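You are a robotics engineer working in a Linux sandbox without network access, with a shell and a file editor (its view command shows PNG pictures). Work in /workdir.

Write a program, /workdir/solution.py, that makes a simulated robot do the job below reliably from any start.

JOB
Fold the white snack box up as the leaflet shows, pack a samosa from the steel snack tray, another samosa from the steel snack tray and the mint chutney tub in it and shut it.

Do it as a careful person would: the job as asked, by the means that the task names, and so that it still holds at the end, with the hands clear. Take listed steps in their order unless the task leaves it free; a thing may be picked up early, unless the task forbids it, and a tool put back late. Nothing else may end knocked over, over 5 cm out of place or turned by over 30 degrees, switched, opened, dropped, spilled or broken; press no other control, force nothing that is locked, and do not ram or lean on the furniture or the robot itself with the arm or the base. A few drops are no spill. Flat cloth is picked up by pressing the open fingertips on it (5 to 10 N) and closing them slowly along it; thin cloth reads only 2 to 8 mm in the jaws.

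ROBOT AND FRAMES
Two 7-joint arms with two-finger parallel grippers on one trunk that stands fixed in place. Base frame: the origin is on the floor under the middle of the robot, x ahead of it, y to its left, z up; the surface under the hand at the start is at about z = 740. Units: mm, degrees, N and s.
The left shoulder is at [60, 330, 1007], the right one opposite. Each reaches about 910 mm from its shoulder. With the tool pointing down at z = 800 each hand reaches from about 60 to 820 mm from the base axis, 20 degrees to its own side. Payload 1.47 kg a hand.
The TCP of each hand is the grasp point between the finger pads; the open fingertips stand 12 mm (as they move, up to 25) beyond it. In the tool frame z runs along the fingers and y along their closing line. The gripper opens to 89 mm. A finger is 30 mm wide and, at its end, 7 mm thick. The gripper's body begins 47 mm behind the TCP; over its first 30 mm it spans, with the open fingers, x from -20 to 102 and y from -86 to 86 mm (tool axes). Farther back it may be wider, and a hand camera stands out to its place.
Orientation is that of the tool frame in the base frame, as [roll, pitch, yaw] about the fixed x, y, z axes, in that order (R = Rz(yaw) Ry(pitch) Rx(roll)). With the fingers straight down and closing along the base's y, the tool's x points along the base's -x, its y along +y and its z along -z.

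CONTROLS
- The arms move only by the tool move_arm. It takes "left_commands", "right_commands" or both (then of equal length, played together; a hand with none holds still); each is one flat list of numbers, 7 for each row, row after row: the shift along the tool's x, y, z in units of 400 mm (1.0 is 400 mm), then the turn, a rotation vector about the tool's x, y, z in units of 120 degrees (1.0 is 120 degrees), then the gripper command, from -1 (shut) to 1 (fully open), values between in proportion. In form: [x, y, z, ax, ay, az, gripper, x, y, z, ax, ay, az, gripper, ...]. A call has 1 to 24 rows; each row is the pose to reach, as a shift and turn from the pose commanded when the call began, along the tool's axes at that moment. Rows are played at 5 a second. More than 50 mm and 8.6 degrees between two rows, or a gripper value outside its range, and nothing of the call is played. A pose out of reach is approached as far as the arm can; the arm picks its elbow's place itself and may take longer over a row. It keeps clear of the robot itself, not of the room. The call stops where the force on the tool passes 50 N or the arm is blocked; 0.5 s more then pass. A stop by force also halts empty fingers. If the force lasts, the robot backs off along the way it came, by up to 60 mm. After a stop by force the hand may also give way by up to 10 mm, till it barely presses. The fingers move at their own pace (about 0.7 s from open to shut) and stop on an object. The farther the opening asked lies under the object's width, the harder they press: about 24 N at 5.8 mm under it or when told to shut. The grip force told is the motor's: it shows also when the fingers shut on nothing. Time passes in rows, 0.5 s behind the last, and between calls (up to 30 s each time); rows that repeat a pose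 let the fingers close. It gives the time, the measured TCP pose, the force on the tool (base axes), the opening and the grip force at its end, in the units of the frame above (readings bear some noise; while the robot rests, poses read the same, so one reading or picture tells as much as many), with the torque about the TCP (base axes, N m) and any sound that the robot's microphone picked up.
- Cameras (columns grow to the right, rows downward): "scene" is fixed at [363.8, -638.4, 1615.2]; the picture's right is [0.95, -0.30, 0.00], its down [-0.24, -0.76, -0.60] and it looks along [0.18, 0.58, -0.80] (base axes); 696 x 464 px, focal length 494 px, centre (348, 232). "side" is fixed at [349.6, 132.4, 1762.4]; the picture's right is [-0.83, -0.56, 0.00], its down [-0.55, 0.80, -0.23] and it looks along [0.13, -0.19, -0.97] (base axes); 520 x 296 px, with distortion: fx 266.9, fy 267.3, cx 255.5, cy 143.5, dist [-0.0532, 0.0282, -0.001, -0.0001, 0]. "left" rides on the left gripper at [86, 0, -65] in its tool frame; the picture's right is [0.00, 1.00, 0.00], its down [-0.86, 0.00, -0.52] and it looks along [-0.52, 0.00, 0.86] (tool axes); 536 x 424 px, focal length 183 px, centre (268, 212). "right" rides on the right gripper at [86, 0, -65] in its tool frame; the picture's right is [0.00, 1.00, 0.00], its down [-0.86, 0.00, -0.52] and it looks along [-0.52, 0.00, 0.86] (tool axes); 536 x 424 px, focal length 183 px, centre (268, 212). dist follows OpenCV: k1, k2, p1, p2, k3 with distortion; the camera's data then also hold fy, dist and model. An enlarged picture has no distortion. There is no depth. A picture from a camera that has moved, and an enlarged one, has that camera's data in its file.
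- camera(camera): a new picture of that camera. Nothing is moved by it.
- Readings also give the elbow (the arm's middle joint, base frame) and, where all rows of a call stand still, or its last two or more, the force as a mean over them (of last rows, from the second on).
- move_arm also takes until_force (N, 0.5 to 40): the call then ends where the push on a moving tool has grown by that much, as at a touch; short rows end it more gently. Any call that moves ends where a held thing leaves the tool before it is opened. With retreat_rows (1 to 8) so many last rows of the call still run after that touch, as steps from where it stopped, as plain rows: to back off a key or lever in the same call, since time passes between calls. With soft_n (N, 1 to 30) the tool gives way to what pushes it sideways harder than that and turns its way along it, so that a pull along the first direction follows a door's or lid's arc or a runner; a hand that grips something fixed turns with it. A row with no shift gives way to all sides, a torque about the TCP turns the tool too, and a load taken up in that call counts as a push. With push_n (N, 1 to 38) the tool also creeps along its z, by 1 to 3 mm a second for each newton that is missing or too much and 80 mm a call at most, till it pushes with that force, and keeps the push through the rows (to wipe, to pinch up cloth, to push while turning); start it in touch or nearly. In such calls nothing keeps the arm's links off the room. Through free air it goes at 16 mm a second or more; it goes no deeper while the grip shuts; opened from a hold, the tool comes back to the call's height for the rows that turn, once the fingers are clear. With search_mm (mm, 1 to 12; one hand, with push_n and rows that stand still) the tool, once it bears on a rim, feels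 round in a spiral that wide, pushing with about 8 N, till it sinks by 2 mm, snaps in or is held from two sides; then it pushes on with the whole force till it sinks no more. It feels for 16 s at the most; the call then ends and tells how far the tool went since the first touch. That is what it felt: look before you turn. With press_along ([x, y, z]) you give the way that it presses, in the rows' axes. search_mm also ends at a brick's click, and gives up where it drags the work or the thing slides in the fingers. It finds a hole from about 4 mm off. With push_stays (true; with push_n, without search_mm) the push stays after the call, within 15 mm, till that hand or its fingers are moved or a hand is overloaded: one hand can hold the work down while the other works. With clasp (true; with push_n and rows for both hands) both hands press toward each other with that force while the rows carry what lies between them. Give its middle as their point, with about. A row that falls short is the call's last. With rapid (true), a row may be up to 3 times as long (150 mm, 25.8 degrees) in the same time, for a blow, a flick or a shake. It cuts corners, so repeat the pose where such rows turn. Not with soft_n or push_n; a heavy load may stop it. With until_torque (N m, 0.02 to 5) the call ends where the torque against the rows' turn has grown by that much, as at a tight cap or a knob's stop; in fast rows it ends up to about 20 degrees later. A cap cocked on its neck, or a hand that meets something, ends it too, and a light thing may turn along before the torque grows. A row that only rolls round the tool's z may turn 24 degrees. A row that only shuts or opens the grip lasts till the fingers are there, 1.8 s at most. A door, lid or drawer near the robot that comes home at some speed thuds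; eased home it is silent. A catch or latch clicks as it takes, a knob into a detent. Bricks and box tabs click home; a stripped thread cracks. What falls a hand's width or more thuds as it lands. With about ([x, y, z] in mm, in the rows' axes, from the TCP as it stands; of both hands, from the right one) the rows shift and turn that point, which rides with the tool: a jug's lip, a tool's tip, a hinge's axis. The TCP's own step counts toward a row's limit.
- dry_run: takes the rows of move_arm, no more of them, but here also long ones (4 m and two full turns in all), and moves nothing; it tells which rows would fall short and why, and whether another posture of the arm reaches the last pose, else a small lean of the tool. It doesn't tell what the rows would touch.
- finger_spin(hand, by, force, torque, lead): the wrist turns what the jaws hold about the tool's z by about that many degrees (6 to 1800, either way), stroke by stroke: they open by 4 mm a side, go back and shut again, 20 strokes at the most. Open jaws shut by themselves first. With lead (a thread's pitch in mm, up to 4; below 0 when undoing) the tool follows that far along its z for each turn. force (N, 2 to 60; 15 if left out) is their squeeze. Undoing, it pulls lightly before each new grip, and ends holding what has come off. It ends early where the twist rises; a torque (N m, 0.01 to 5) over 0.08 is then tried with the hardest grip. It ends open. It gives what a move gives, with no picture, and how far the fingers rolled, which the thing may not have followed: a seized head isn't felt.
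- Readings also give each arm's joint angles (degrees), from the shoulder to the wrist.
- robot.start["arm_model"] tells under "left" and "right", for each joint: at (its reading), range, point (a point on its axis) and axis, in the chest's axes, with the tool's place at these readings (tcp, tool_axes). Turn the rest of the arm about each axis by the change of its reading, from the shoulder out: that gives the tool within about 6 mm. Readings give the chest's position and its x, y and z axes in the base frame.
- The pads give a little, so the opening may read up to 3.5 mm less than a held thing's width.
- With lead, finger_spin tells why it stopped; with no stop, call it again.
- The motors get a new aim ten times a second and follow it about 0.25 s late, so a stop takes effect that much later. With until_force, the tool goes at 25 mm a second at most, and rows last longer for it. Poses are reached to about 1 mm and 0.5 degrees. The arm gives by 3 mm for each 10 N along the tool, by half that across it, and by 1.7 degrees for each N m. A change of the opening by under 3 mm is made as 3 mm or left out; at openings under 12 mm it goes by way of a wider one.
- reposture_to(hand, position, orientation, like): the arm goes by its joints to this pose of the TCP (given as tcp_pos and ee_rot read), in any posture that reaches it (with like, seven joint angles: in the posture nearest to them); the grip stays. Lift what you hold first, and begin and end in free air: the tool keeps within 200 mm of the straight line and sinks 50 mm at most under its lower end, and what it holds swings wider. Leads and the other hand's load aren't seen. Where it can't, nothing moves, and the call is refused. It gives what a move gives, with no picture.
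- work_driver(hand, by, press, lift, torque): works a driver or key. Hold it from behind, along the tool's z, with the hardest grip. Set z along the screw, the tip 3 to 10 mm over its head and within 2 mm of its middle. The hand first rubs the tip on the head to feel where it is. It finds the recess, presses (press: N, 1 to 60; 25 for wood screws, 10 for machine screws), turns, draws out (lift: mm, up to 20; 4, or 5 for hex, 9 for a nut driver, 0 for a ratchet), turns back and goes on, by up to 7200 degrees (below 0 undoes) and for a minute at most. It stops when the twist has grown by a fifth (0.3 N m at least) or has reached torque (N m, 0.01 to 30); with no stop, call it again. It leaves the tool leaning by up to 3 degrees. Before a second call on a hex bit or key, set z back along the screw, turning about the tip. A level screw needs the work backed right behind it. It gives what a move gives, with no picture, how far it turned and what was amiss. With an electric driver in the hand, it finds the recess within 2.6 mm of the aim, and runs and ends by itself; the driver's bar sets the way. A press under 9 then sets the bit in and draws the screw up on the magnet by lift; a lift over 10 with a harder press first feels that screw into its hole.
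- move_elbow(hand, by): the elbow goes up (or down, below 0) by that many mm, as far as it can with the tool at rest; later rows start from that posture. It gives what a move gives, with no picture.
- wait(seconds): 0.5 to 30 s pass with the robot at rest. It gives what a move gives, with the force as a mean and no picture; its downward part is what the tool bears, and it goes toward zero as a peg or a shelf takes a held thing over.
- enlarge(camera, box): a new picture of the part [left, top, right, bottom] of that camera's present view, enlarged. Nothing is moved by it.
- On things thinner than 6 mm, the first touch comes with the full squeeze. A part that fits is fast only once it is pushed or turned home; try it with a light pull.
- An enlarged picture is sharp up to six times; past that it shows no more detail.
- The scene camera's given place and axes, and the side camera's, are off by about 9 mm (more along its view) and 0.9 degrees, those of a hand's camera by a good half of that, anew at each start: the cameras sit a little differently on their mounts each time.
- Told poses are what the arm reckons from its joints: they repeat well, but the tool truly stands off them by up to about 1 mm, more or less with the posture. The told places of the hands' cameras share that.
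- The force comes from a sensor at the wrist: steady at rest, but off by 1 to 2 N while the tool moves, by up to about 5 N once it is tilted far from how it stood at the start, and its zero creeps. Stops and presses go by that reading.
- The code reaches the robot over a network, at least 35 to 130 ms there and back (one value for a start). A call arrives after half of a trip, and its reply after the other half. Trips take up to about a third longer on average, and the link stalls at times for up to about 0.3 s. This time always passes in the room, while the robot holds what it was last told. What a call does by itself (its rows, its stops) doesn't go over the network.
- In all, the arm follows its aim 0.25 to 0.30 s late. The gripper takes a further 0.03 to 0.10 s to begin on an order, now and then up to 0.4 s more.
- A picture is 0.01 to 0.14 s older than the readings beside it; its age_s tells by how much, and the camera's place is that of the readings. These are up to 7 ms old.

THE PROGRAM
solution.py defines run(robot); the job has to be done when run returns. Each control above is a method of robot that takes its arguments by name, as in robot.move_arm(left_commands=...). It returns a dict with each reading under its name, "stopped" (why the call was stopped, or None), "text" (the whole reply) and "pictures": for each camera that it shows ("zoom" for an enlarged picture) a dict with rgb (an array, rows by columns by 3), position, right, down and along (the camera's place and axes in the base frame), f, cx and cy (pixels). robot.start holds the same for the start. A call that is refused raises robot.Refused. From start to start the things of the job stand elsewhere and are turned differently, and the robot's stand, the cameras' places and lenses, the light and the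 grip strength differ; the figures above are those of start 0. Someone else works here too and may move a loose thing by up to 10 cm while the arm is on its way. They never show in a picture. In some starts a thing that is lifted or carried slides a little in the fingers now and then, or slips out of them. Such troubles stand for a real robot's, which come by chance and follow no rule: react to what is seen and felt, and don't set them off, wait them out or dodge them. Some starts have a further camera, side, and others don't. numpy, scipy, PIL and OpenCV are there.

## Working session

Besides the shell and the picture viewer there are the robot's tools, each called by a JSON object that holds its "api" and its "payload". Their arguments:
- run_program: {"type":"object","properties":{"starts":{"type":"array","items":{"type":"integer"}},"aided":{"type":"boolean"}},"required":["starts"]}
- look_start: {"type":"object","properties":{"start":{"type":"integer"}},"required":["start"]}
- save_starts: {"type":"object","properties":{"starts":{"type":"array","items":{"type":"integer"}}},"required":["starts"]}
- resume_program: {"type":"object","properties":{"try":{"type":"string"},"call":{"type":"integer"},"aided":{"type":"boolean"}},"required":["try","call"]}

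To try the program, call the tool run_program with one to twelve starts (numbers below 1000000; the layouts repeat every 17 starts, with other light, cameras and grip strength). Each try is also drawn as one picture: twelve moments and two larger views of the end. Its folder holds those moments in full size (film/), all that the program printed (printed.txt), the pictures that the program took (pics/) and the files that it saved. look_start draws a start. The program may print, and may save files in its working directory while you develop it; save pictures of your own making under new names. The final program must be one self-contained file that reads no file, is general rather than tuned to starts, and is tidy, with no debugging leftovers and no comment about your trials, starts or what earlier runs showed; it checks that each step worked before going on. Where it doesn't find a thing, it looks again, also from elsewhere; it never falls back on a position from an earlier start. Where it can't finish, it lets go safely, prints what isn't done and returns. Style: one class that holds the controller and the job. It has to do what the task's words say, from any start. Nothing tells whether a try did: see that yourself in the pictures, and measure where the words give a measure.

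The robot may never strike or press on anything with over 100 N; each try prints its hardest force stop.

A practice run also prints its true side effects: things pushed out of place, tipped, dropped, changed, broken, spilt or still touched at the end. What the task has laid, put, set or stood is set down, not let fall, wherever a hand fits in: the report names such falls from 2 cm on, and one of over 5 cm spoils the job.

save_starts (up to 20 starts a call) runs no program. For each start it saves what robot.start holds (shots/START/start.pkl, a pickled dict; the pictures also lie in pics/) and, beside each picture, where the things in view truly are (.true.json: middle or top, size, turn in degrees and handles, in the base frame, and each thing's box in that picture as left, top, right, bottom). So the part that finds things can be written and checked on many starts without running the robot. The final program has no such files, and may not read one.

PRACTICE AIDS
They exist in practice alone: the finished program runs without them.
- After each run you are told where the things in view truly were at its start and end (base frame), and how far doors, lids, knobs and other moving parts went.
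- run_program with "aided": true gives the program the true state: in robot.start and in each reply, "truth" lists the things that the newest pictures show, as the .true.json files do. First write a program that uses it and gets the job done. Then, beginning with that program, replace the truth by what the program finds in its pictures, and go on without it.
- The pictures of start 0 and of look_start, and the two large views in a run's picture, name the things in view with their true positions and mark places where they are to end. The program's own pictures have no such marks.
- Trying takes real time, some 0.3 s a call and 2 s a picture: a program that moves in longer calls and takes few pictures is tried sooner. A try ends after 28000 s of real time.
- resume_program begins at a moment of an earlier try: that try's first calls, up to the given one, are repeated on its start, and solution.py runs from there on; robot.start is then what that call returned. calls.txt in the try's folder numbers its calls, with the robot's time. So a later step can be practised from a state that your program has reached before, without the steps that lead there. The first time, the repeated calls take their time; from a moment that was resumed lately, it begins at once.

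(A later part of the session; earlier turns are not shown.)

{"api": "run_program", "payload": {"starts": [171,175,177,181,182,184,186,188], "aided": true}}

```text
start 171: the program ran to its end; ended at 903 s after 427 calls; force stops 1, the hardest at 50 N; side effects: none; picture: runs/103_start171/film.png
truly, at the start (base frame, mm): white snack box middle [440.0, -240.0, 741.0], turned 180.0 degrees; samosa middle [380.0, 48.0, 754.0], turned -49.0 degrees; white snack box inside top [440.0, -242.0, 742.0], turned 180.0 degrees; samosa middle [447.0, 98.0, 754.0], turned 1.0 degrees; mint chutney tub middle [524.0, 142.0, 756.0], turned -57.0 degrees; steel snack tray middle [449.0, 92.0, 746.0], turned -57.0 degrees; white snack box left back ear middle [563.0, -347.0, 741.0], turned to 0.0 degrees (shut 90.0, open 0.0); white snack box inner wall middle [440.0, -72.0, 741.0], turned to -0.0 degrees (shut 90.0, open 0.0); white snack box left side middle [564.0, -241.0, 741.0], turned to 0.0 degrees (shut 90.0, open 0.0); white snack box left lid wing middle [554.0, -456.0, 741.0], turned to 0.0 degrees (shut 90.0, open 0.0); white snack box wall top middle [440.0, -102.0, 741.0], turned to -0.0 degrees (shut 90.0, open 0.0); white snack box back wall middle [440.0, -348.0, 741.0], turned to -0.0 degrees (shut 90.0, open 0.0); white snack box front wall middle [440.0, -133.0, 741.0], turned to -0.0 degrees (shut 90.0, open 0.0); white snack box lid middle [439.0, -452.0, 741.0], turned to 0.0 degrees (shut 90.0, open 0.0); snack box leaflet middle [818.0, -240.0, 873.0], turned -77.0 degrees; white snack box left front ear middle [564.0, -134.0, 741.0], turned to -0.0 degrees (shut 90.0, open 0.0)
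truly, at the end (base frame, mm): white snack box middle [466.0, -150.0, 741.0], turned 171.0 degrees; samosa middle [417.0, -157.0, 752.0], turned -9.0 degrees; white snack box inside top [466.0, -151.0, 742.0], turned 171.0 degrees; samosa middle [507.0, -172.0, 752.0], turned -8.0 degrees; white snack box wall top middle [478.0, -73.0, 797.0], turned to 86.4 degrees (shut 90.0, open 0.0); white snack box front wall middle [478.0, -71.0, 769.0], turned to 89.5 degrees (shut 90.0, open 0.0); white snack box lid flap middle [477.0, -79.0, 772.0], turned to 87.4 degrees (shut 90.0, open 0.0); white snack box inner wall middle [477.0, -76.0, 770.0], turned to 92.9 degrees (shut 90.0, open 0.0); white snack box right front ear middle [412.0, -63.0, 769.0], turned to 89.6 degrees (shut 90.0, open 0.0); white snack box left front ear middle [543.0, -83.0, 768.0], turned to 89.6 degrees (shut 90.0, open 0.0); white snack box lid middle [465.0, -155.0, 796.0], turned to 92.5 degrees (shut 90.0, open 0.0); white snack box left lid wing middle [555.0, -165.0, 775.0], turned to 96.0 degrees (shut 90.0, open 0.0); white snack box right lid wing middle [376.0, -138.0, 774.0], turned to 95.4 degrees (shut 90.0, open 0.0); steel snack tray middle [449.0, 92.0, 746.0], turned -57.0 degrees; white snack box left side middle [561.0, -164.0, 769.0], turned to 90.6 degrees (shut 90.0, open 0.0); white snack box right side middle [371.0, -135.0, 769.0], turned to 89.5 degrees (shut 90.0, open 0.0)
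truly, parts that move: white snack box left back ear turns from 90 (shut) to 0 (open) degrees: 0 at the start, -37.8 to 157.1 on the way, 89.6 at the end; white snack box inner wall turns from 90 (shut) to 0 (open) degrees: -0 at the start, -0 to 136.5 on the way, 92.9 at the end; white snack box left side turns from 90 (shut) to 0 (open) degrees: 0 at the start, 0 to 152.5 on the way, 90.6 at the end; white snack box left lid wing turns from 90 (shut) to 0 (open) degrees: 0 at the start, 0 to 164 on the way, 96 at the end; white snack box wall top turns from 90 (shut) to 0 (open) degrees: -0 at the start, -0 to 91.1 on the way, 86.4 at the end; white snack box back wall turns from 90 (shut) to 0 (open) degrees: -0 at the start, -0 to 90.4 on the way, 87.9 at the end; white snack box front wall turns from 90 (shut) to 0 (open) degrees: -0 at the start, -0.1 to 90.6 on the way, 89.5 at the end; white snack box lid turns from 90 (shut) to 0 (open) degrees: 0 at the start, -1.6 to 93 on the way, 92.5 at the end
sides: stopped in row 4 (right hand): the force on the tool passed its limit at 50 N (the readings are from after the stop); the commanded pose is now the measured one; trying again
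The box is folded, packed and shut.
END 903.4 || front:90 top:86 inn:93 back:88 lid:92 flap:87 NS:90 NW:95 NBE:90 NFE:90 FS:91 FW:96 FBE:90 FFE:90 @466,-150,171

start 175: the program ran to its end; ended at 938 s after 444 calls; force stops 0; side effects: none; picture: runs/103_start175/film.png
truly, at the start (base frame, mm): white snack box middle [509.0, -240.0, 741.0], turned -20.0 degrees; samosa middle [543.0, 192.0, 754.0], turned -46.0 degrees; white snack box inside top [509.0, -238.0, 742.0], turned -20.0 degrees; samosa middle [461.0, 208.0, 754.0], turned -96.0 degrees; mint chutney tub middle [627.0, 165.0, 756.0], turned -104.0 degrees; white snack box back wall middle [545.0, -138.0, 741.0], turned to -0.0 degrees (shut 90.0, open 0.0); white snack box right side middle [625.0, -282.0, 741.0], turned to -0.0 degrees (shut 90.0, open 0.0); white snack box right back ear middle [661.0, -182.0, 741.0], turned to 0.0 degrees (shut 90.0, open 0.0); white snack box left side middle [392.0, -197.0, 741.0], turned to 0.0 degrees (shut 90.0, open 0.0); white snack box left back ear middle [429.0, -97.0, 741.0], turned to 0.0 degrees (shut 90.0, open 0.0); white snack box front wall middle [472.0, -341.0, 741.0], turned to -0.0 degrees (shut 90.0, open 0.0); white snack box lid middle [581.0, -41.0, 741.0], turned to 0.0 degrees (shut 90.0, open 0.0); white snack box right front ear middle [588.0, -382.0, 741.0], turned to -0.0 degrees (shut 90.0, open 0.0); white snack box wall top middle [461.0, -369.0, 741.0], turned to 0.0 degrees (shut 90.0, open 0.0); white snack box right lid wing middle [690.0, -76.0, 741.0], turned to 0.0 degrees (shut 90.0, open 0.0); steel snack tray middle [540.0, 187.0, 746.0], turned -104.0 degrees
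truly, at the end (base frame, mm): white snack box middle [499.0, -85.0, 741.0], turned -167.0 degrees; samosa middle [459.0, -108.0, 752.0], turned 13.0 degrees; white snack box inside top [499.0, -87.0, 742.0], turned -167.0 degrees; samosa middle [554.0, -97.0, 752.0], turned -107.0 degrees; mint chutney tub middle [492.0, -60.0, 754.0], turned -76.0 degrees; white snack box wall top middle [481.0, -10.0, 797.0], turned to 84.3 degrees (shut 90.0, open 0.0); white snack box lid flap middle [482.0, -16.0, 773.0], turned to 87.8 degrees (shut 90.0, open 0.0); white snack box front wall middle [481.0, -8.0, 769.0], turned to 89.5 degrees (shut 90.0, open 0.0); white snack box inner wall middle [482.0, -13.0, 770.0], turned to 94.9 degrees (shut 90.0, open 0.0); white snack box right front ear middle [416.0, -25.0, 769.0], turned to 89.6 degrees (shut 90.0, open 0.0); white snack box left front ear middle [546.0, 5.0, 769.0], turned to 89.6 degrees (shut 90.0, open 0.0); white snack box lid middle [500.0, -91.0, 797.0], turned to 92.1 degrees (shut 90.0, open 0.0); white snack box right lid wing middle [411.0, -108.0, 775.0], turned to 95.2 degrees (shut 90.0, open 0.0); white snack box left lid wing middle [587.0, -66.0, 775.0], turned to 94.8 degrees (shut 90.0, open 0.0); white snack box right side middle [405.0, -107.0, 769.0], turned to 89.8 degrees (shut 90.0, open 0.0); white snack box left side middle [592.0, -63.0, 769.0], turned to 90.0 degrees (shut 90.0, open 0.0)
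truly, parts that move: white snack box back wall turns from 90 (shut) to 0 (open) degrees: -0 at the start, -0 to 90.4 on the way, 87.9 at the end; white snack box right side turns from 90 (shut) to 0 (open) degrees: -0 at the start, -0 to 153.3 on the way, 89.8 at the end; white snack box right back ear turns from 90 (shut) to 0 (open) degrees: 0 at the start, -41.3 to 153.6 on the way, 89.5 at the end; white snack box left side turns from 90 (shut) to 0 (open) degrees: 0 at the start, 0 to 153.7 on the way, 90 at the end; white snack box left back ear turns from 90 (shut) to 0 (open) degrees: 0 at the start, -42.1 to 153.9 on the way, 89.5 at the end; white snack box front wall turns from 90 (shut) to 0 (open) degrees: -0 at the start, -0.2 to 90.6 on the way, 89.5 at the end; white snack box lid turns from 90 (shut) to 0 (open) degrees: 0 at the start, -1.6 to 93.2 on the way, 92.1 at the end; white snack box right front ear turns from 90 (shut) to 0 (open) degrees: -0 at the start, -41.4 to 153 on the way, 89.6 at the end
The box is folded, packed and shut.
END 938.0 || front:90 top:84 inn:95 back:88 lid:92 flap:88 NS:90 NW:95 NBE:90 NFE:90 FS:90 FW:95 FBE:90 FFE:90 @499,-85,553

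start 177: the program ran to its end; ended at 798 s after 376 calls; force stops 0; side effects: none; picture: runs/103_start177/film.png
truly, at the start (base frame, mm): white snack box middle [461.0, -237.0, 741.0], turned 173.0 degrees; samosa middle [590.0, 116.0, 754.0], turned -46.0 degrees; white snack box inside top [461.0, -238.0, 742.0], turned 173.0 degrees; samosa middle [507.0, 131.0, 754.0], turned -96.0 degrees; mint chutney tub middle [674.0, 90.0, 756.0], turned -104.0 degrees; snack box leaflet middle [728.0, -227.0, 873.0], turned -103.0 degrees; white snack box left back ear middle [570.0, -359.0, 741.0], turned to 0.0 degrees (shut 90.0, open 0.0); white snack box left side middle [584.0, -253.0, 741.0], turned to 0.0 degrees (shut 90.0, open 0.0); white snack box back wall middle [447.0, -344.0, 741.0], turned to -0.0 degrees (shut 90.0, open 0.0); white snack box left lid wing middle [546.0, -466.0, 741.0], turned to 0.0 degrees (shut 90.0, open 0.0); white snack box lid middle [433.0, -447.0, 741.0], turned to 0.0 degrees (shut 90.0, open 0.0); white snack box left front ear middle [597.0, -147.0, 741.0], turned to -0.0 degrees (shut 90.0, open 0.0); white snack box front wall middle [475.0, -130.0, 741.0], turned to -0.0 degrees (shut 90.0, open 0.0); white snack box right back ear middle [324.0, -326.0, 741.0], turned to 0.0 degrees (shut 90.0, open 0.0); white snack box lid flap middle [420.0, -546.0, 741.0], turned to -0.0 degrees (shut 90.0, open 0.0); white snack box wall top middle [479.0, -100.0, 741.0], turned to -0.0 degrees (shut 90.0, open 0.0)
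truly, at the end (base frame, mm): white snack box middle [395.0, -173.0, 741.0], turned -178.0 degrees; samosa middle [348.0, -188.0, 752.0], turned 3.0 degrees; white snack box inside top [395.0, -174.0, 742.0], turned -178.0 degrees; samosa middle [441.0, -185.0, 752.0], turned 2.0 degrees; mint chutney tub middle [393.0, -150.0, 754.0], turned -87.0 degrees; white snack box wall top middle [392.0, -95.0, 797.0], turned to 87.7 degrees (shut 90.0, open 0.0); white snack box lid flap middle [392.0, -102.0, 774.0], turned to 87.9 degrees (shut 90.0, open 0.0); white snack box front wall middle [392.0, -93.0, 769.0], turned to 89.5 degrees (shut 90.0, open 0.0); white snack box inner wall middle [392.0, -98.0, 770.0], turned to 91.6 degrees (shut 90.0, open 0.0); white snack box left front ear middle [459.0, -93.0, 769.0], turned to 89.6 degrees (shut 90.0, open 0.0); white snack box right front ear middle [325.0, -98.0, 769.0], turned to 89.6 degrees (shut 90.0, open 0.0); white snack box lid middle [396.0, -179.0, 797.0], turned to 91.9 degrees (shut 90.0, open 0.0); white snack box left lid wing middle [486.0, -171.0, 775.0], turned to 96.0 degrees (shut 90.0, open 0.0); white snack box right lid wing middle [305.0, -178.0, 775.0], turned to 95.7 degrees (shut 90.0, open 0.0); white snack box left side middle [491.0, -169.0, 769.0], turned to 89.8 degrees (shut 90.0, open 0.0); white snack box right side middle [299.0, -177.0, 769.0], turned to 89.9 degrees (shut 90.0, open 0.0)
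truly, parts that move: white snack box left back ear turns from 90 (shut) to 0 (open) degrees: 0 at the start, -47.2 to 154.5 on the way, 89.5 at the end; white snack box left side turns from 90 (shut) to 0 (open) degrees: 0 at the start, 0 to 154.7 on the way, 89.8 at the end; white snack box back wall turns from 90 (shut) to 0 (open) degrees: -0 at the start, -0 to 90.4 on the way, 87.9 at the end; white snack box left lid wing turns from 90 (shut) to 0 (open) degrees: 0 at the start, 0 to 163.9 on the way, 96 at the end; white snack box lid turns from 90 (shut) to 0 (open) degrees: 0 at the start, -1.7 to 91.9 on the way, 91.9 at the end; white snack box left front ear turns from 90 (shut) to 0 (open) degrees: -0 at the start, -47.3 to 153.9 on the way, 89.6 at the end; white snack box front wall turns from 90 (shut) to 0 (open) degrees: -0 at the start, -0.1 to 90.6 on the way, 89.5 at the end; white snack box right back ear turns from 90 (shut) to 0 (open) degrees: 0 at the start, -47.1 to 154.5 on the way, 89.5 at the end
The box is folded, packed and shut.
END 798.2 || front:90 top:88 inn:92 back:88 lid:92 flap:88 NS:90 NW:96 NBE:90 NFE:90 FS:90 FW:96 FBE:90 FFE:90 @395,-173,182

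start 181: the program ran to its end; ended at 954 s after 450 calls; force stops 0; side effects: none; picture: runs/103_start181/film.png
truly, at the start (base frame, mm): white snack box middle [422.0, -239.0, 741.0], turned -151.0 degrees; samosa middle [312.0, 59.0, 754.0], turned -81.0 degrees; white snack box inside top [423.0, -240.0, 742.0], turned -151.0 degrees; samosa middle [396.0, 64.0, 754.0], turned -31.0 degrees; mint chutney tub middle [484.0, 59.0, 756.0], turned -89.0 degrees; white snack box back wall middle [474.0, -333.0, 741.0], turned to -0.0 degrees (shut 90.0, open 0.0); white snack box right back ear middle [365.0, -392.0, 741.0], turned to 0.0 degrees (shut 90.0, open 0.0); white snack box right side middle [313.0, -298.0, 741.0], turned to -0.0 degrees (shut 90.0, open 0.0); white snack box lid middle [524.0, -424.0, 741.0], turned to 0.0 degrees (shut 90.0, open 0.0); white snack box left back ear middle [582.0, -273.0, 741.0], turned to 0.0 degrees (shut 90.0, open 0.0); white snack box left side middle [531.0, -179.0, 741.0], turned to 0.0 degrees (shut 90.0, open 0.0); white snack box front wall middle [370.0, -144.0, 741.0], turned to -0.0 degrees (shut 90.0, open 0.0); white snack box right lid wing middle [425.0, -483.0, 741.0], turned to 0.0 degrees (shut 90.0, open 0.0); steel snack tray middle [394.0, 59.0, 746.0], turned -89.0 degrees; white snack box left lid wing middle [626.0, -373.0, 741.0], turned to 0.0 degrees (shut 90.0, open 0.0); white snack box right front ear middle [262.0, -205.0, 741.0], turned to -0.0 degrees (shut 90.0, open 0.0)
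truly, at the end (base frame, mm): white snack box middle [426.0, -173.0, 741.0], turned 179.0 degrees; samosa middle [378.0, -185.0, 752.0], turned -1.0 degrees; white snack box inside top [426.0, -174.0, 742.0], turned 179.0 degrees; samosa middle [470.0, -189.0, 752.0], turned -1.0 degrees; mint chutney tub middle [425.0, -149.0, 754.0], turned -61.0 degrees; white snack box wall top middle [428.0, -96.0, 797.0], turned to 87.2 degrees (shut 90.0, open 0.0); white snack box lid flap middle [428.0, -102.0, 774.0], turned to 88.1 degrees (shut 90.0, open 0.0); white snack box front wall middle [428.0, -93.0, 769.0], turned to 89.5 degrees (shut 90.0, open 0.0); white snack box inner wall middle [428.0, -98.0, 770.0], turned to 92.0 degrees (shut 90.0, open 0.0); white snack box left front ear middle [494.0, -97.0, 768.0], turned to 89.6 degrees (shut 90.0, open 0.0); white snack box right front ear middle [361.0, -94.0, 769.0], turned to 89.6 degrees (shut 90.0, open 0.0); white snack box lid middle [426.0, -179.0, 797.0], turned to 91.8 degrees (shut 90.0, open 0.0); steel snack tray middle [394.0, 58.0, 746.0], turned -89.0 degrees; white snack box left lid wing middle [517.0, -176.0, 776.0], turned to 94.8 degrees (shut 90.0, open 0.0); white snack box right lid wing middle [336.0, -173.0, 776.0], turned to 95.1 degrees (shut 90.0, open 0.0); white snack box left side middle [522.0, -175.0, 769.0], turned to 90.5 degrees (shut 90.0, open 0.0)
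truly, parts that move: white snack box back wall turns from 90 (shut) to 0 (open) degrees: -0 at the start, -0 to 90.4 on the way, 87.9 at the end; white snack box right back ear turns from 90 (shut) to 0 (open) degrees: 0 at the start, -41.4 to 154.7 on the way, 89.5 at the end; white snack box right side turns from 90 (shut) to 0 (open) degrees: -0 at the start, -0 to 153.2 on the way, 89.7 at the end; white snack box lid turns from 90 (shut) to 0 (open) degrees: 0 at the start, -1.5 to 92.4 on the way, 91.8 at the end; white snack box left back ear turns from 90 (shut) to 0 (open) degrees: 0 at the start, -40.9 to 153.9 on the way, 89.5 at the end; white snack box left side turns from 90 (shut) to 0 (open) degrees: 0 at the start, 0 to 153.2 on the way, 90.5 at the end; white snack box front wall turns from 90 (shut) to 0 (open) degrees: -0 at the start, -0.1 to 90.6 on the way, 89.5 at the end; white snack box right lid wing turns from 90 (shut) to 0 (open) degrees: 0 at the start, 0 to 162.3 on the way, 95.1 at the end
The box is folded, packed and shut.
END 954.0 || front:90 top:87 inn:92 back:88 lid:92 flap:88 NS:90 NW:95 NBE:90 NFE:90 FS:90 FW:95 FBE:90 FFE:90 @426,-173,179

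start 182: the program ran to its end; ended at 842 s after 386 calls; force stops 0; side effects: none; picture: runs/103_start182/film.png
truly, at the start (base frame, mm): white snack box middle [493.0, -145.0, 741.0], turned 151.0 degrees; samosa middle [585.0, 330.0, 754.0], turned -171.0 degrees; white snack box inside top [492.0, -146.0, 742.0], turned 151.0 degrees; samosa middle [592.0, 247.0, 754.0], turned -121.0 degrees; mint chutney tub middle [588.0, 158.0, 756.0], turned -179.0 degrees; white snack box right side middle [384.0, -85.0, 741.0], turned to 0.0 degrees (shut 90.0, open 0.0); white snack box back wall middle [441.0, -239.0, 741.0], turned to -0.0 degrees (shut 90.0, open 0.0); white snack box right back ear middle [333.0, -178.0, 741.0], turned to 0.0 degrees (shut 90.0, open 0.0); white snack box front wall middle [545.0, -51.0, 741.0], turned to -0.0 degrees (shut 90.0, open 0.0); white snack box right front ear middle [436.0, 8.0, 741.0], turned to -0.0 degrees (shut 90.0, open 0.0); white snack box left side middle [601.0, -205.0, 741.0], turned to -0.0 degrees (shut 90.0, open 0.0); white snack box wall top middle [559.0, -24.0, 741.0], turned to -0.0 degrees (shut 90.0, open 0.0); white snack box left back ear middle [549.0, -298.0, 741.0], turned to 0.0 degrees (shut 90.0, open 0.0); white snack box lid middle [390.0, -330.0, 741.0], turned to -0.0 degrees (shut 90.0, open 0.0); steel snack tray middle [586.0, 248.0, 746.0], turned -179.0 degrees; white snack box right lid wing middle [288.0, -278.0, 741.0], turned to 0.0 degrees (shut 90.0, open 0.0)
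truly, at the end (base frame, mm): white snack box middle [468.0, -125.0, 741.0], turned 177.0 degrees; samosa middle [411.0, -148.0, 752.0], turned 117.0 degrees; white snack box inside top [468.0, -126.0, 742.0], turned 177.0 degrees; samosa middle [519.0, -153.0, 752.0], turned -123.0 degrees; mint chutney tub middle [468.0, -102.0, 754.0], turned -122.0 degrees; white snack box wall top middle [472.0, -47.0, 797.0], turned to 88.2 degrees (shut 90.0, open 0.0); white snack box lid flap middle [471.0, -54.0, 772.0], turned to 87.5 degrees (shut 90.0, open 0.0); white snack box front wall middle [472.0, -45.0, 769.0], turned to 89.5 degrees (shut 90.0, open 0.0); white snack box inner wall middle [472.0, -50.0, 770.0], turned to 91.0 degrees (shut 90.0, open 0.0); white snack box left front ear middle [539.0, -51.0, 769.0], turned to 89.6 degrees (shut 90.0, open 0.0); white snack box right front ear middle [405.0, -44.0, 769.0], turned to 89.6 degrees (shut 90.0, open 0.0); white snack box lid middle [468.0, -130.0, 797.0], turned to 92.4 degrees (shut 90.0, open 0.0); white snack box right lid wing middle [378.0, -122.0, 775.0], turned to 95.5 degrees (shut 90.0, open 0.0); white snack box right side middle [372.0, -120.0, 769.0], turned to 90.4 degrees (shut 90.0, open 0.0); white snack box left side middle [564.0, -129.0, 769.0], turned to 89.4 degrees (shut 90.0, open 0.0); white snack box back wall middle [464.0, -205.0, 769.0], turned to 87.9 degrees (shut 90.0, open 0.0)
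truly, parts that move: white snack box right side turns from 90 (shut) to 0 (open) degrees: 0 at the start, 0 to 154 on the way, 90.4 at the end; white snack box back wall turns from 90 (shut) to 0 (open) degrees: -0 at the start, -0 to 90.4 on the way, 87.9 at the end; white snack box right back ear turns from 90 (shut) to 0 (open) degrees: 0 at the start, -44.6 to 155 on the way, 89.5 at the end; white snack box front wall turns from 90 (shut) to 0 (open) degrees: -0 at the start, -0.2 to 90.6 on the way, 89.5 at the end; white snack box right front ear turns from 90 (shut) to 0 (open) degrees: -0 at the start, -44.7 to 153.7 on the way, 89.6 at the end; white snack box left side turns from 90 (shut) to 0 (open) degrees: -0 at the start, -0 to 155.3 on the way, 89.4 at the end; white snack box wall top turns from 90 (shut) to 0 (open) degrees: -0 at the start, -0 to 91.4 on the way, 88.2 at the end; white snack box left back ear turns from 90 (shut) to 0 (open) degrees: 0 at the start, -49.4 to 153.9 on the way, 89.5 at the end
The box is folded, packed and shut.
END 841.9 || front:90 top:88 inn:91 back:88 lid:92 flap:88 NS:90 NW:96 NBE:90 NFE:90 FS:89 FW:95 FBE:90 FFE:90 @468,-125,177

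start 184: the program ran to its end; ended at 880 s after 401 calls; force stops 0; side effects: none; picture: runs/103_start184/film.png
truly, at the start (base frame, mm): white snack box middle [480.0, -107.0, 741.0], turned 143.0 degrees; samosa middle [617.0, 245.0, 754.0], turned -50.0 degrees; white snack box inside top [479.0, -108.0, 742.0], turned 143.0 degrees; samosa middle [536.0, 266.0, 754.0], turned -100.0 degrees; mint chutney tub middle [699.0, 212.0, 756.0], turned -108.0 degrees; white snack box right side middle [381.0, -32.0, 741.0], turned to 0.0 degrees (shut 90.0, open 0.0); white snack box back wall middle [415.0, -193.0, 741.0], turned to -0.0 degrees (shut 90.0, open 0.0); steel snack tray middle [613.0, 240.0, 746.0], turned -108.0 degrees; white snack box front wall middle [545.0, -21.0, 741.0], turned to -0.0 degrees (shut 90.0, open 0.0); white snack box right front ear middle [446.0, 53.0, 741.0], turned to -0.0 degrees (shut 90.0, open 0.0); white snack box right back ear middle [317.0, -117.0, 741.0], turned to 0.0 degrees (shut 90.0, open 0.0); white snack box wall top middle [564.0, 3.0, 741.0], turned to -0.0 degrees (shut 90.0, open 0.0); white snack box left side middle [579.0, -182.0, 741.0], turned to -0.0 degrees (shut 90.0, open 0.0); white snack box left back ear middle [514.0, -267.0, 741.0], turned to 0.0 degrees (shut 90.0, open 0.0); white snack box inner wall middle [582.0, 27.0, 741.0], turned to -0.0 degrees (shut 90.0, open 0.0); white snack box left front ear middle [643.0, -97.0, 741.0], turned to -0.0 degrees (shut 90.0, open 0.0)
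truly, at the end (base frame, mm): white snack box middle [463.0, -104.0, 741.0], turned -178.0 degrees; samosa middle [425.0, -130.0, 752.0], turned -118.0 degrees; white snack box inside top [463.0, -105.0, 742.0], turned -178.0 degrees; samosa middle [506.0, -116.0, 752.0], turned 2.0 degrees; mint chutney tub middle [464.0, -81.0, 754.0], turned -77.0 degrees; white snack box wall top middle [461.0, -26.0, 797.0], turned to 87.7 degrees (shut 90.0, open 0.0); white snack box lid flap middle [461.0, -32.0, 773.0], turned to 87.9 degrees (shut 90.0, open 0.0); white snack box front wall middle [461.0, -24.0, 769.0], turned to 89.5 degrees (shut 90.0, open 0.0); white snack box inner wall middle [461.0, -29.0, 770.0], turned to 91.6 degrees (shut 90.0, open 0.0); white snack box right front ear middle [394.0, -29.0, 769.0], turned to 89.6 degrees (shut 90.0, open 0.0); white snack box left front ear middle [527.0, -24.0, 768.0], turned to 89.6 degrees (shut 90.0, open 0.0); white snack box lid middle [463.0, -109.0, 797.0], turned to 91.9 degrees (shut 90.0, open 0.0); white snack box left lid wing middle [553.0, -102.0, 775.0], turned to 97.8 degrees (shut 90.0, open 0.0); white snack box right lid wing middle [373.0, -108.0, 775.0], turned to 95.8 degrees (shut 90.0, open 0.0); white snack box left side middle [559.0, -100.0, 769.0], turned to 90.8 degrees (shut 90.0, open 0.0); white snack box right side middle [367.0, -107.0, 769.0], turned to 89.6 degrees (shut 90.0, open 0.0)
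truly, parts that move: white snack box right side turns from 90 (shut) to 0 (open) degrees: 0 at the start, 0 to 154.6 on the way, 89.6 at the end; white snack box back wall turns from 90 (shut) to 0 (open) degrees: -0 at the start, -0 to 90.4 on the way, 87.9 at the end; white snack box front wall turns from 90 (shut) to 0 (open) degrees: -0 at the start, -0.2 to 90.6 on the way, 89.5 at the end; white snack box right front ear turns from 90 (shut) to 0 (open) degrees: -0 at the start, -47.4 to 156.4 on the way, 89.6 at the end; white snack box right back ear turns from 90 (shut) to 0 (open) degrees: 0 at the start, -47.3 to 154.2 on the way, 89.5 at the end; white snack box wall top turns from 90 (shut) to 0 (open) degrees: -0 at the start, -0 to 91.2 on the way, 87.7 at the end; white snack box left side turns from 90 (shut) to 0 (open) degrees: -0 at the start, -0 to 155.1 on the way, 90.8 at the end; white snack box left back ear turns from 90 (shut) to 0 (open) degrees: 0 at the start, -48.5 to 154.5 on the way, 89.6 at the end
The box is folded, packed and shut.
END 880.1 || front:90 top:88 inn:92 back:88 lid:92 flap:88 NS:90 NW:96 NBE:90 NFE:90 FS:91 FW:98 FBE:90 FFE:90 @463,-104,182

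start 186: the program ran to its end; ended at 814 s after 379 calls; force stops 0; side effects: none; picture: runs/103_start186/film.png
truly, at the start (base frame, mm): white snack box middle [473.0, -171.0, 741.0], turned 171.0 degrees; samosa middle [618.0, 134.0, 754.0], turned 166.0 degrees; white snack box inside top [473.0, -172.0, 742.0], turned 171.0 degrees; samosa middle [696.0, 164.0, 754.0], turned 116.0 degrees; mint chutney tub middle [532.0, 111.0, 756.0], turned 108.0 degrees; white snack box inner wall middle [498.0, -5.0, 741.0], turned to 0.0 degrees (shut 90.0, open 0.0); steel snack tray middle [618.0, 140.0, 746.0], turned 108.0 degrees; white snack box wall top middle [494.0, -35.0, 741.0], turned to 0.0 degrees (shut 90.0, open 0.0); white snack box right front ear middle [366.0, -47.0, 741.0], turned to -0.0 degrees (shut 90.0, open 0.0); white snack box back wall middle [457.0, -278.0, 741.0], turned to -0.0 degrees (shut 90.0, open 0.0); white snack box right back ear middle [335.0, -258.0, 741.0], turned to 0.0 degrees (shut 90.0, open 0.0); white snack box right side middle [350.0, -153.0, 741.0], turned to -0.0 degrees (shut 90.0, open 0.0); white snack box front wall middle [489.0, -65.0, 741.0], turned to -0.0 degrees (shut 90.0, open 0.0); white snack box lid middle [441.0, -381.0, 741.0], turned to 0.0 degrees (shut 90.0, open 0.0); white snack box right lid wing middle [328.0, -367.0, 741.0], turned to 0.0 degrees (shut 90.0, open 0.0); white snack box left back ear middle [579.0, -295.0, 741.0], turned to 0.0 degrees (shut 90.0, open 0.0)
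truly, at the end (base frame, mm): white snack box middle [437.0, -165.0, 741.0], turned 178.0 degrees; samosa middle [396.0, -189.0, 752.0], turned -122.0 degrees; white snack box inside top [437.0, -166.0, 742.0], turned 178.0 degrees; samosa middle [479.0, -180.0, 752.0], turned -2.0 degrees; mint chutney tub middle [439.0, -141.0, 754.0], turned 121.0 degrees; white snack box wall top middle [439.0, -87.0, 797.0], turned to 87.2 degrees (shut 90.0, open 0.0); white snack box lid flap middle [439.0, -94.0, 773.0], turned to 87.9 degrees (shut 90.0, open 0.0); white snack box front wall middle [439.0, -85.0, 769.0], turned to 89.5 degrees (shut 90.0, open 0.0); white snack box inner wall middle [439.0, -90.0, 770.0], turned to 92.0 degrees (shut 90.0, open 0.0); white snack box right front ear middle [373.0, -86.0, 769.0], turned to 89.6 degrees (shut 90.0, open 0.0); white snack box left front ear middle [506.0, -90.0, 768.0], turned to 89.6 degrees (shut 90.0, open 0.0); white snack box lid middle [437.0, -171.0, 797.0], turned to 92.0 degrees (shut 90.0, open 0.0); white snack box right lid wing middle [347.0, -164.0, 775.0], turned to 95.5 degrees (shut 90.0, open 0.0); white snack box left lid wing middle [528.0, -169.0, 775.0], turned to 95.2 degrees (shut 90.0, open 0.0); white snack box right side middle [341.0, -162.0, 769.0], turned to 89.8 degrees (shut 90.0, open 0.0); white snack box left side middle [533.0, -168.0, 769.0], turned to 90.8 degrees (shut 90.0, open 0.0)
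truly, parts that move: white snack box inner wall turns from 90 (shut) to 0 (open) degrees: 0 at the start, 0 to 141.3 on the way, 92 at the end; white snack box wall top turns from 90 (shut) to 0 (open) degrees: 0 at the start, 0 to 90.9 on the way, 87.2 at the end; white snack box right front ear turns from 90 (shut) to 0 (open) degrees: -0 at the start, -50.5 to 154.5 on the way, 89.6 at the end; white snack box back wall turns from 90 (shut) to 0 (open) degrees: -0 at the start, -0 to 90.4 on the way, 87.9 at the end; white snack box right back ear turns from 90 (shut) to 0 (open) degrees: 0 at the start, -50.5 to 154.2 on the way, 89.5 at the end; white snack box right side turns from 90 (shut) to 0 (open) degrees: -0 at the start, -0 to 155.4 on the way, 89.8 at the end; white snack box front wall turns from 90 (shut) to 0 (open) degrees: -0 at the start, -0.1 to 90.6 on the way, 89.5 at the end; white snack box lid turns from 90 (shut) to 0 (open) degrees: 0 at the start, -1.7 to 92 on the way, 92 at the end
The box is folded, packed and shut.
END 814.4 || front:90 top:87 inn:92 back:88 lid:92 flap:88 NS:90 NW:96 NBE:90 NFE:90 FS:91 FW:95 FBE:90 FFE:90 @437,-165,178

start 188: the program ran to its end; ended at 869 s after 403 calls; force stops 0; side effects: none; picture: runs/103_start188/film.png
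truly, at the start (base frame, mm): white snack box middle [440.0, -240.0, 741.0], turned 180.0 degrees; samosa middle [380.0, 48.0, 754.0], turned -49.0 degrees; white snack box inside top [440.0, -242.0, 742.0], turned 180.0 degrees; samosa middle [447.0, 98.0, 754.0], turned 1.0 degrees; mint chutney tub middle [524.0, 142.0, 756.0], turned -57.0 degrees; steel snack tray middle [449.0, 92.0, 746.0], turned -57.0 degrees; white snack box inner wall middle [440.0, -72.0, 741.0], turned to -0.0 degrees (shut 90.0, open 0.0); white snack box back wall middle [440.0, -348.0, 741.0], turned to -0.0 degrees (shut 90.0, open 0.0); white snack box right side middle [316.0, -240.0, 741.0], turned to -0.0 degrees (shut 90.0, open 0.0); white snack box front wall middle [440.0, -133.0, 741.0], turned to -0.0 degrees (shut 90.0, open 0.0); white snack box wall top middle [440.0, -102.0, 741.0], turned to -0.0 degrees (shut 90.0, open 0.0); white snack box left side middle [564.0, -241.0, 741.0], turned to 0.0 degrees (shut 90.0, open 0.0); white snack box right back ear middle [316.0, -347.0, 741.0], turned to 0.0 degrees (shut 90.0, open 0.0); white snack box right front ear middle [316.0, -133.0, 741.0], turned to -0.0 degrees (shut 90.0, open 0.0); white snack box left back ear middle [563.0, -347.0, 741.0], turned to 0.0 degrees (shut 90.0, open 0.0); white snack box left front ear middle [564.0, -134.0, 741.0], turned to -0.0 degrees (shut 90.0, open 0.0)
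truly, at the end (base frame, mm): white snack box middle [514.0, -107.0, 741.0], turned 160.0 degrees; samosa middle [465.0, -103.0, 752.0], turned -20.0 degrees; white snack box inside top [514.0, -108.0, 742.0], turned 160.0 degrees; samosa middle [551.0, -135.0, 752.0], turned -21.0 degrees; mint chutney tub middle [522.0, -83.0, 754.0], turned -78.0 degrees; white snack box wall top middle [541.0, -34.0, 797.0], turned to 87.5 degrees (shut 90.0, open 0.0); white snack box front wall middle [542.0, -32.0, 769.0], turned to 89.5 degrees (shut 90.0, open 0.0); white snack box inner wall middle [540.0, -37.0, 770.0], turned to 91.7 degrees (shut 90.0, open 0.0); white snack box lid flap middle [539.0, -40.0, 770.0], turned to 86.8 degrees (shut 90.0, open 0.0); white snack box left front ear middle [604.0, -58.0, 769.0], turned to 89.6 degrees (shut 90.0, open 0.0); white snack box right front ear middle [479.0, -11.0, 769.0], turned to 89.6 degrees (shut 90.0, open 0.0); white snack box lid middle [513.0, -112.0, 796.0], turned to 93.1 degrees (shut 90.0, open 0.0); white snack box left lid wing middle [598.0, -140.0, 774.0], turned to 95.8 degrees (shut 90.0, open 0.0); white snack box right lid wing middle [429.0, -78.0, 774.0], turned to 94.7 degrees (shut 90.0, open 0.0); white snack box left side middle [605.0, -140.0, 769.0], turned to 89.5 degrees (shut 90.0, open 0.0); white snack box right side middle [424.0, -74.0, 769.0], turned to 89.9 degrees (shut 90.0, open 0.0)
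truly, parts that move: white snack box inner wall turns from 90 (shut) to 0 (open) degrees: -0 at the start, -0.1 to 137 on the way, 91.7 at the end; white snack box back wall turns from 90 (shut) to 0 (open) degrees: -0 at the start, -0.1 to 90.4 on the way, 87.9 at the end; white snack box right side turns from 90 (shut) to 0 (open) degrees: -0 at the start, -0 to 154 on the way, 89.9 at the end; white snack box front wall turns from 90 (shut) to 0 (open) degrees: -0 at the start, -0.1 to 90.5 on the way, 89.5 at the end; white snack box wall top turns from 90 (shut) to 0 (open) degrees: -0 at the start, -0 to 92.6 on the way, 87.5 at the end; white snack box left side turns from 90 (shut) to 0 (open) degrees: 0 at the start, 0 to 153.6 on the way, 89.5 at the end; white snack box right back ear turns from 90 (shut) to 0 (open) degrees: 0 at the start, -44.8 to 153.8 on the way, 89.5 at the end; white snack box right front ear turns from 90 (shut) to 0 (open) degrees: -0 at the start, -44.9 to 153 on the way, 89.6 at the end
The box is folded, packed and shut.
END 869.2 || front:90 top:88 inn:92 back:88 lid:93 flap:87 NS:90 NW:95 NBE:90 NFE:90 FS:90 FW:96 FBE:90 FFE:90 @514,-107,160
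```

```bash
cd /workdir && cp dev/final_v2.py solution.py; cat runs/103_*/trace.txt | grep -o '!! [^!]*' | sed 's/STOP.*//; s/[0-9.-]\+/N/g' | sort | uniq -c | sort -rn | head -30; sed -n '1,/== back ears/p' runs/103_start171/log.txt | cut -c1-200; n=$(grep -n 'passed its limit' runs/103_start171/trace.txt | cut -d: -f1); sed -n "$((n-8)),$((n+3))p" runs/103_start171/trace.txt | cut -c1-420
```

```text
      8 !! heard: click, click
== sides call 17 t 28 ||  @440,-240,180
  #21 41s 1.00 [ 0.   0.1 -0.3]
  move by [0. 0. 8.] [ 18.  18.   0.  -8.  83. -51. -51. -51. -19.  46.]
sides: stopped in row 4 (right hand): the force on the tool passed its limit at 50 N (the readings are from after the stop); the commanded pose is now the measured one; trying again
  #32 68s 1.00 [-0.2  0.  -0.5]
  move by [0. 0. 8.] [ 19.  19.   1.  -9.  83. -52. -52. -52. -19.  43.]
  #42 93s 1.00 [ 0.2  0.8 -0.6]
  move by [-8.  8.  0.] [ 10.  10.   6. -15.  91. -42. -42. -42. -11.  50.]
  #53 120s 0.99 [-0.   0.7 -0.3]
  #59 134s 0.99 [ 0.5 -0.1 -0.4] NS:0(+0) NBE:0(+0) NFE:0(+0)
  #74 174s 0.97 [-0.9  0.1 -0.4] NS:89(-0) NBE:-18(-0) NFE:-18(+1)
  #76 177s 0.99 [-0.6 -0.1 -0.4] FS:0(-0) FBE:0(+0) FFE:0(+0)
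  #106 242s 0.90 [ 0.1 -0.  -0.4] FS:90(+0) FBE:-17(-0) FFE:-17(+1)
== back ears call 106 t 242 || NS:89 NBE:-18 NFE:-18 FS:90 FBE:-17 FFE:-17 @435,-237,187
17 0s survey>photograph camera
18 33s get_ready>park>hover>settle move_arm | r [ -0.3 340.1 177. ] F[ 0.  -0.1  0.2] w88.8/0 j[-25.  57.] ||  @440,-240,180
19 37s get_ready>inspect>hover>settle move_arm | l [  -2.9 -112.2  157.2] F[-0.2 -0.2  0.1] w88.8/0 j[ 2. 26.] ||  @440,-240,180
20 41s get_ready>inspect>hover>settle move_arm | l [  -1.1 -100.5  137.5] F[-0.   0.2  0.2] w88.8/0 j[-16. 135.] ||  @440,-240,180
21 0s get_ready>inspect>photograph camera
22 47s get_ready>drag>travel move_arm | l [  -2.7 -130.4    4.3] F[-0.2 -0.4 -0.1] w0.0/23 j[-2. 47.] ||  @440,-240,180
23 52s get_ready>drag>travel move_arm | r [  3.2 199.3   4.9] F[-0.1  0.3  0.3] w0.0/22 j[-17. -19.] ||  @440,-240,180
24 53s get_ready>drag move_arm | l [  -3.7 -129.7    1.9] F[ 2.3 -3.2  9.6] w0.0/22 j[-2. 47.] | r [  2.4 199.9   1.7] F[2.4 0.1 8.7] w0.0/22 j[-17. -19.] ||  @441,-241,180
25 55s get_ready>drag move_arm | l [  -3.6 -130.8    2.2] F[ 0.3 -0.3  0. ] w0.0/23 j[-2. 48.] | r [ -0.4 200.1   2.4] F[0.3 0.2 0.5] w0.0/22 j[-17. -21.] ||  @440,-241,181 STOP stopped in row 4 (right hand): the force on the tool passed its limit at 50 N (the readings are from after the stop); the commanded pose is now the measured one
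26 56s withdraw move_arm | l [  -2.6 -129.3    4.6] F[-0.2  0.1  0.1] w30.0/0 j[-2. 48.] ||  @440,-241,181
27 57s withdraw>rise>settle move_arm | l [  -3.4 -129.4  166. ] F[-0.3 -0.1  1.1] w30.0/0 j[-1. 48.] ||  @440,-241,181
28 58s withdraw move_arm | r [ -0.7 200.1   3.9] F[0.5 0.  0. ] w30.0/0 j[-17. -21.] ||  @440,-241,181
```

```bash
cd /workdir; ls; ls src dev; wc -l src/*.py solution.py; cmp solution.py dev/final_v2.py && echo same
```

```text
dev
pics
runs
shots
solution.py
src
src_v1
src_v2
src_v3
src_v4
start0
t_geo.py
t_list.py
tile.py
v
dev:
arm.json
e1.py
e10.py
e11.py
e12.py
e13.py
e14.py
e15.py
e16.py
e17.py
e18.py
e19.py
e2.py
e20.py
e21.py
e22.py
e23.py
e24.py
e25.py
e26.py
e27.py
e28.py
e3.py
e4.py
e5.py
e6.py
e7.py
e8.py
e9.py
ed.py
ev.py
final_v1.py
final_v2.py
fk.py
g1.py
g2.py
h.py
lib0.py
lib1.py
lk.sh
mk.sh
mk2.sh
mk3.py
off.py
ortho.py
outl.py
pk.py
plan.py
q1.py
q2.py
q3.py
q4.py
q5.py
q6.py
rep.py
s1.py
s2.py
s3.py
s4.py
summ.py
t1.py
t2.py
t3.py
t4.py
t5.py
t6.py
t7.py
t8.py
topv.py
tr.sh
x1.py
x2.py
x3.py
x4.py
x5.py

src:
end.py
p1.py
p2.py
p3.py
p4.py
p5.py
p6.py
p7.py
     4 src/end.py
   237 src/p1.py
   198 src/p2.py
   171 src/p3.py
   217 src/p4.py
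   243 src/p5.py
   286 src/p6.py
   178 src/p7.py
  1534 solution.py
  3068 total
same
```

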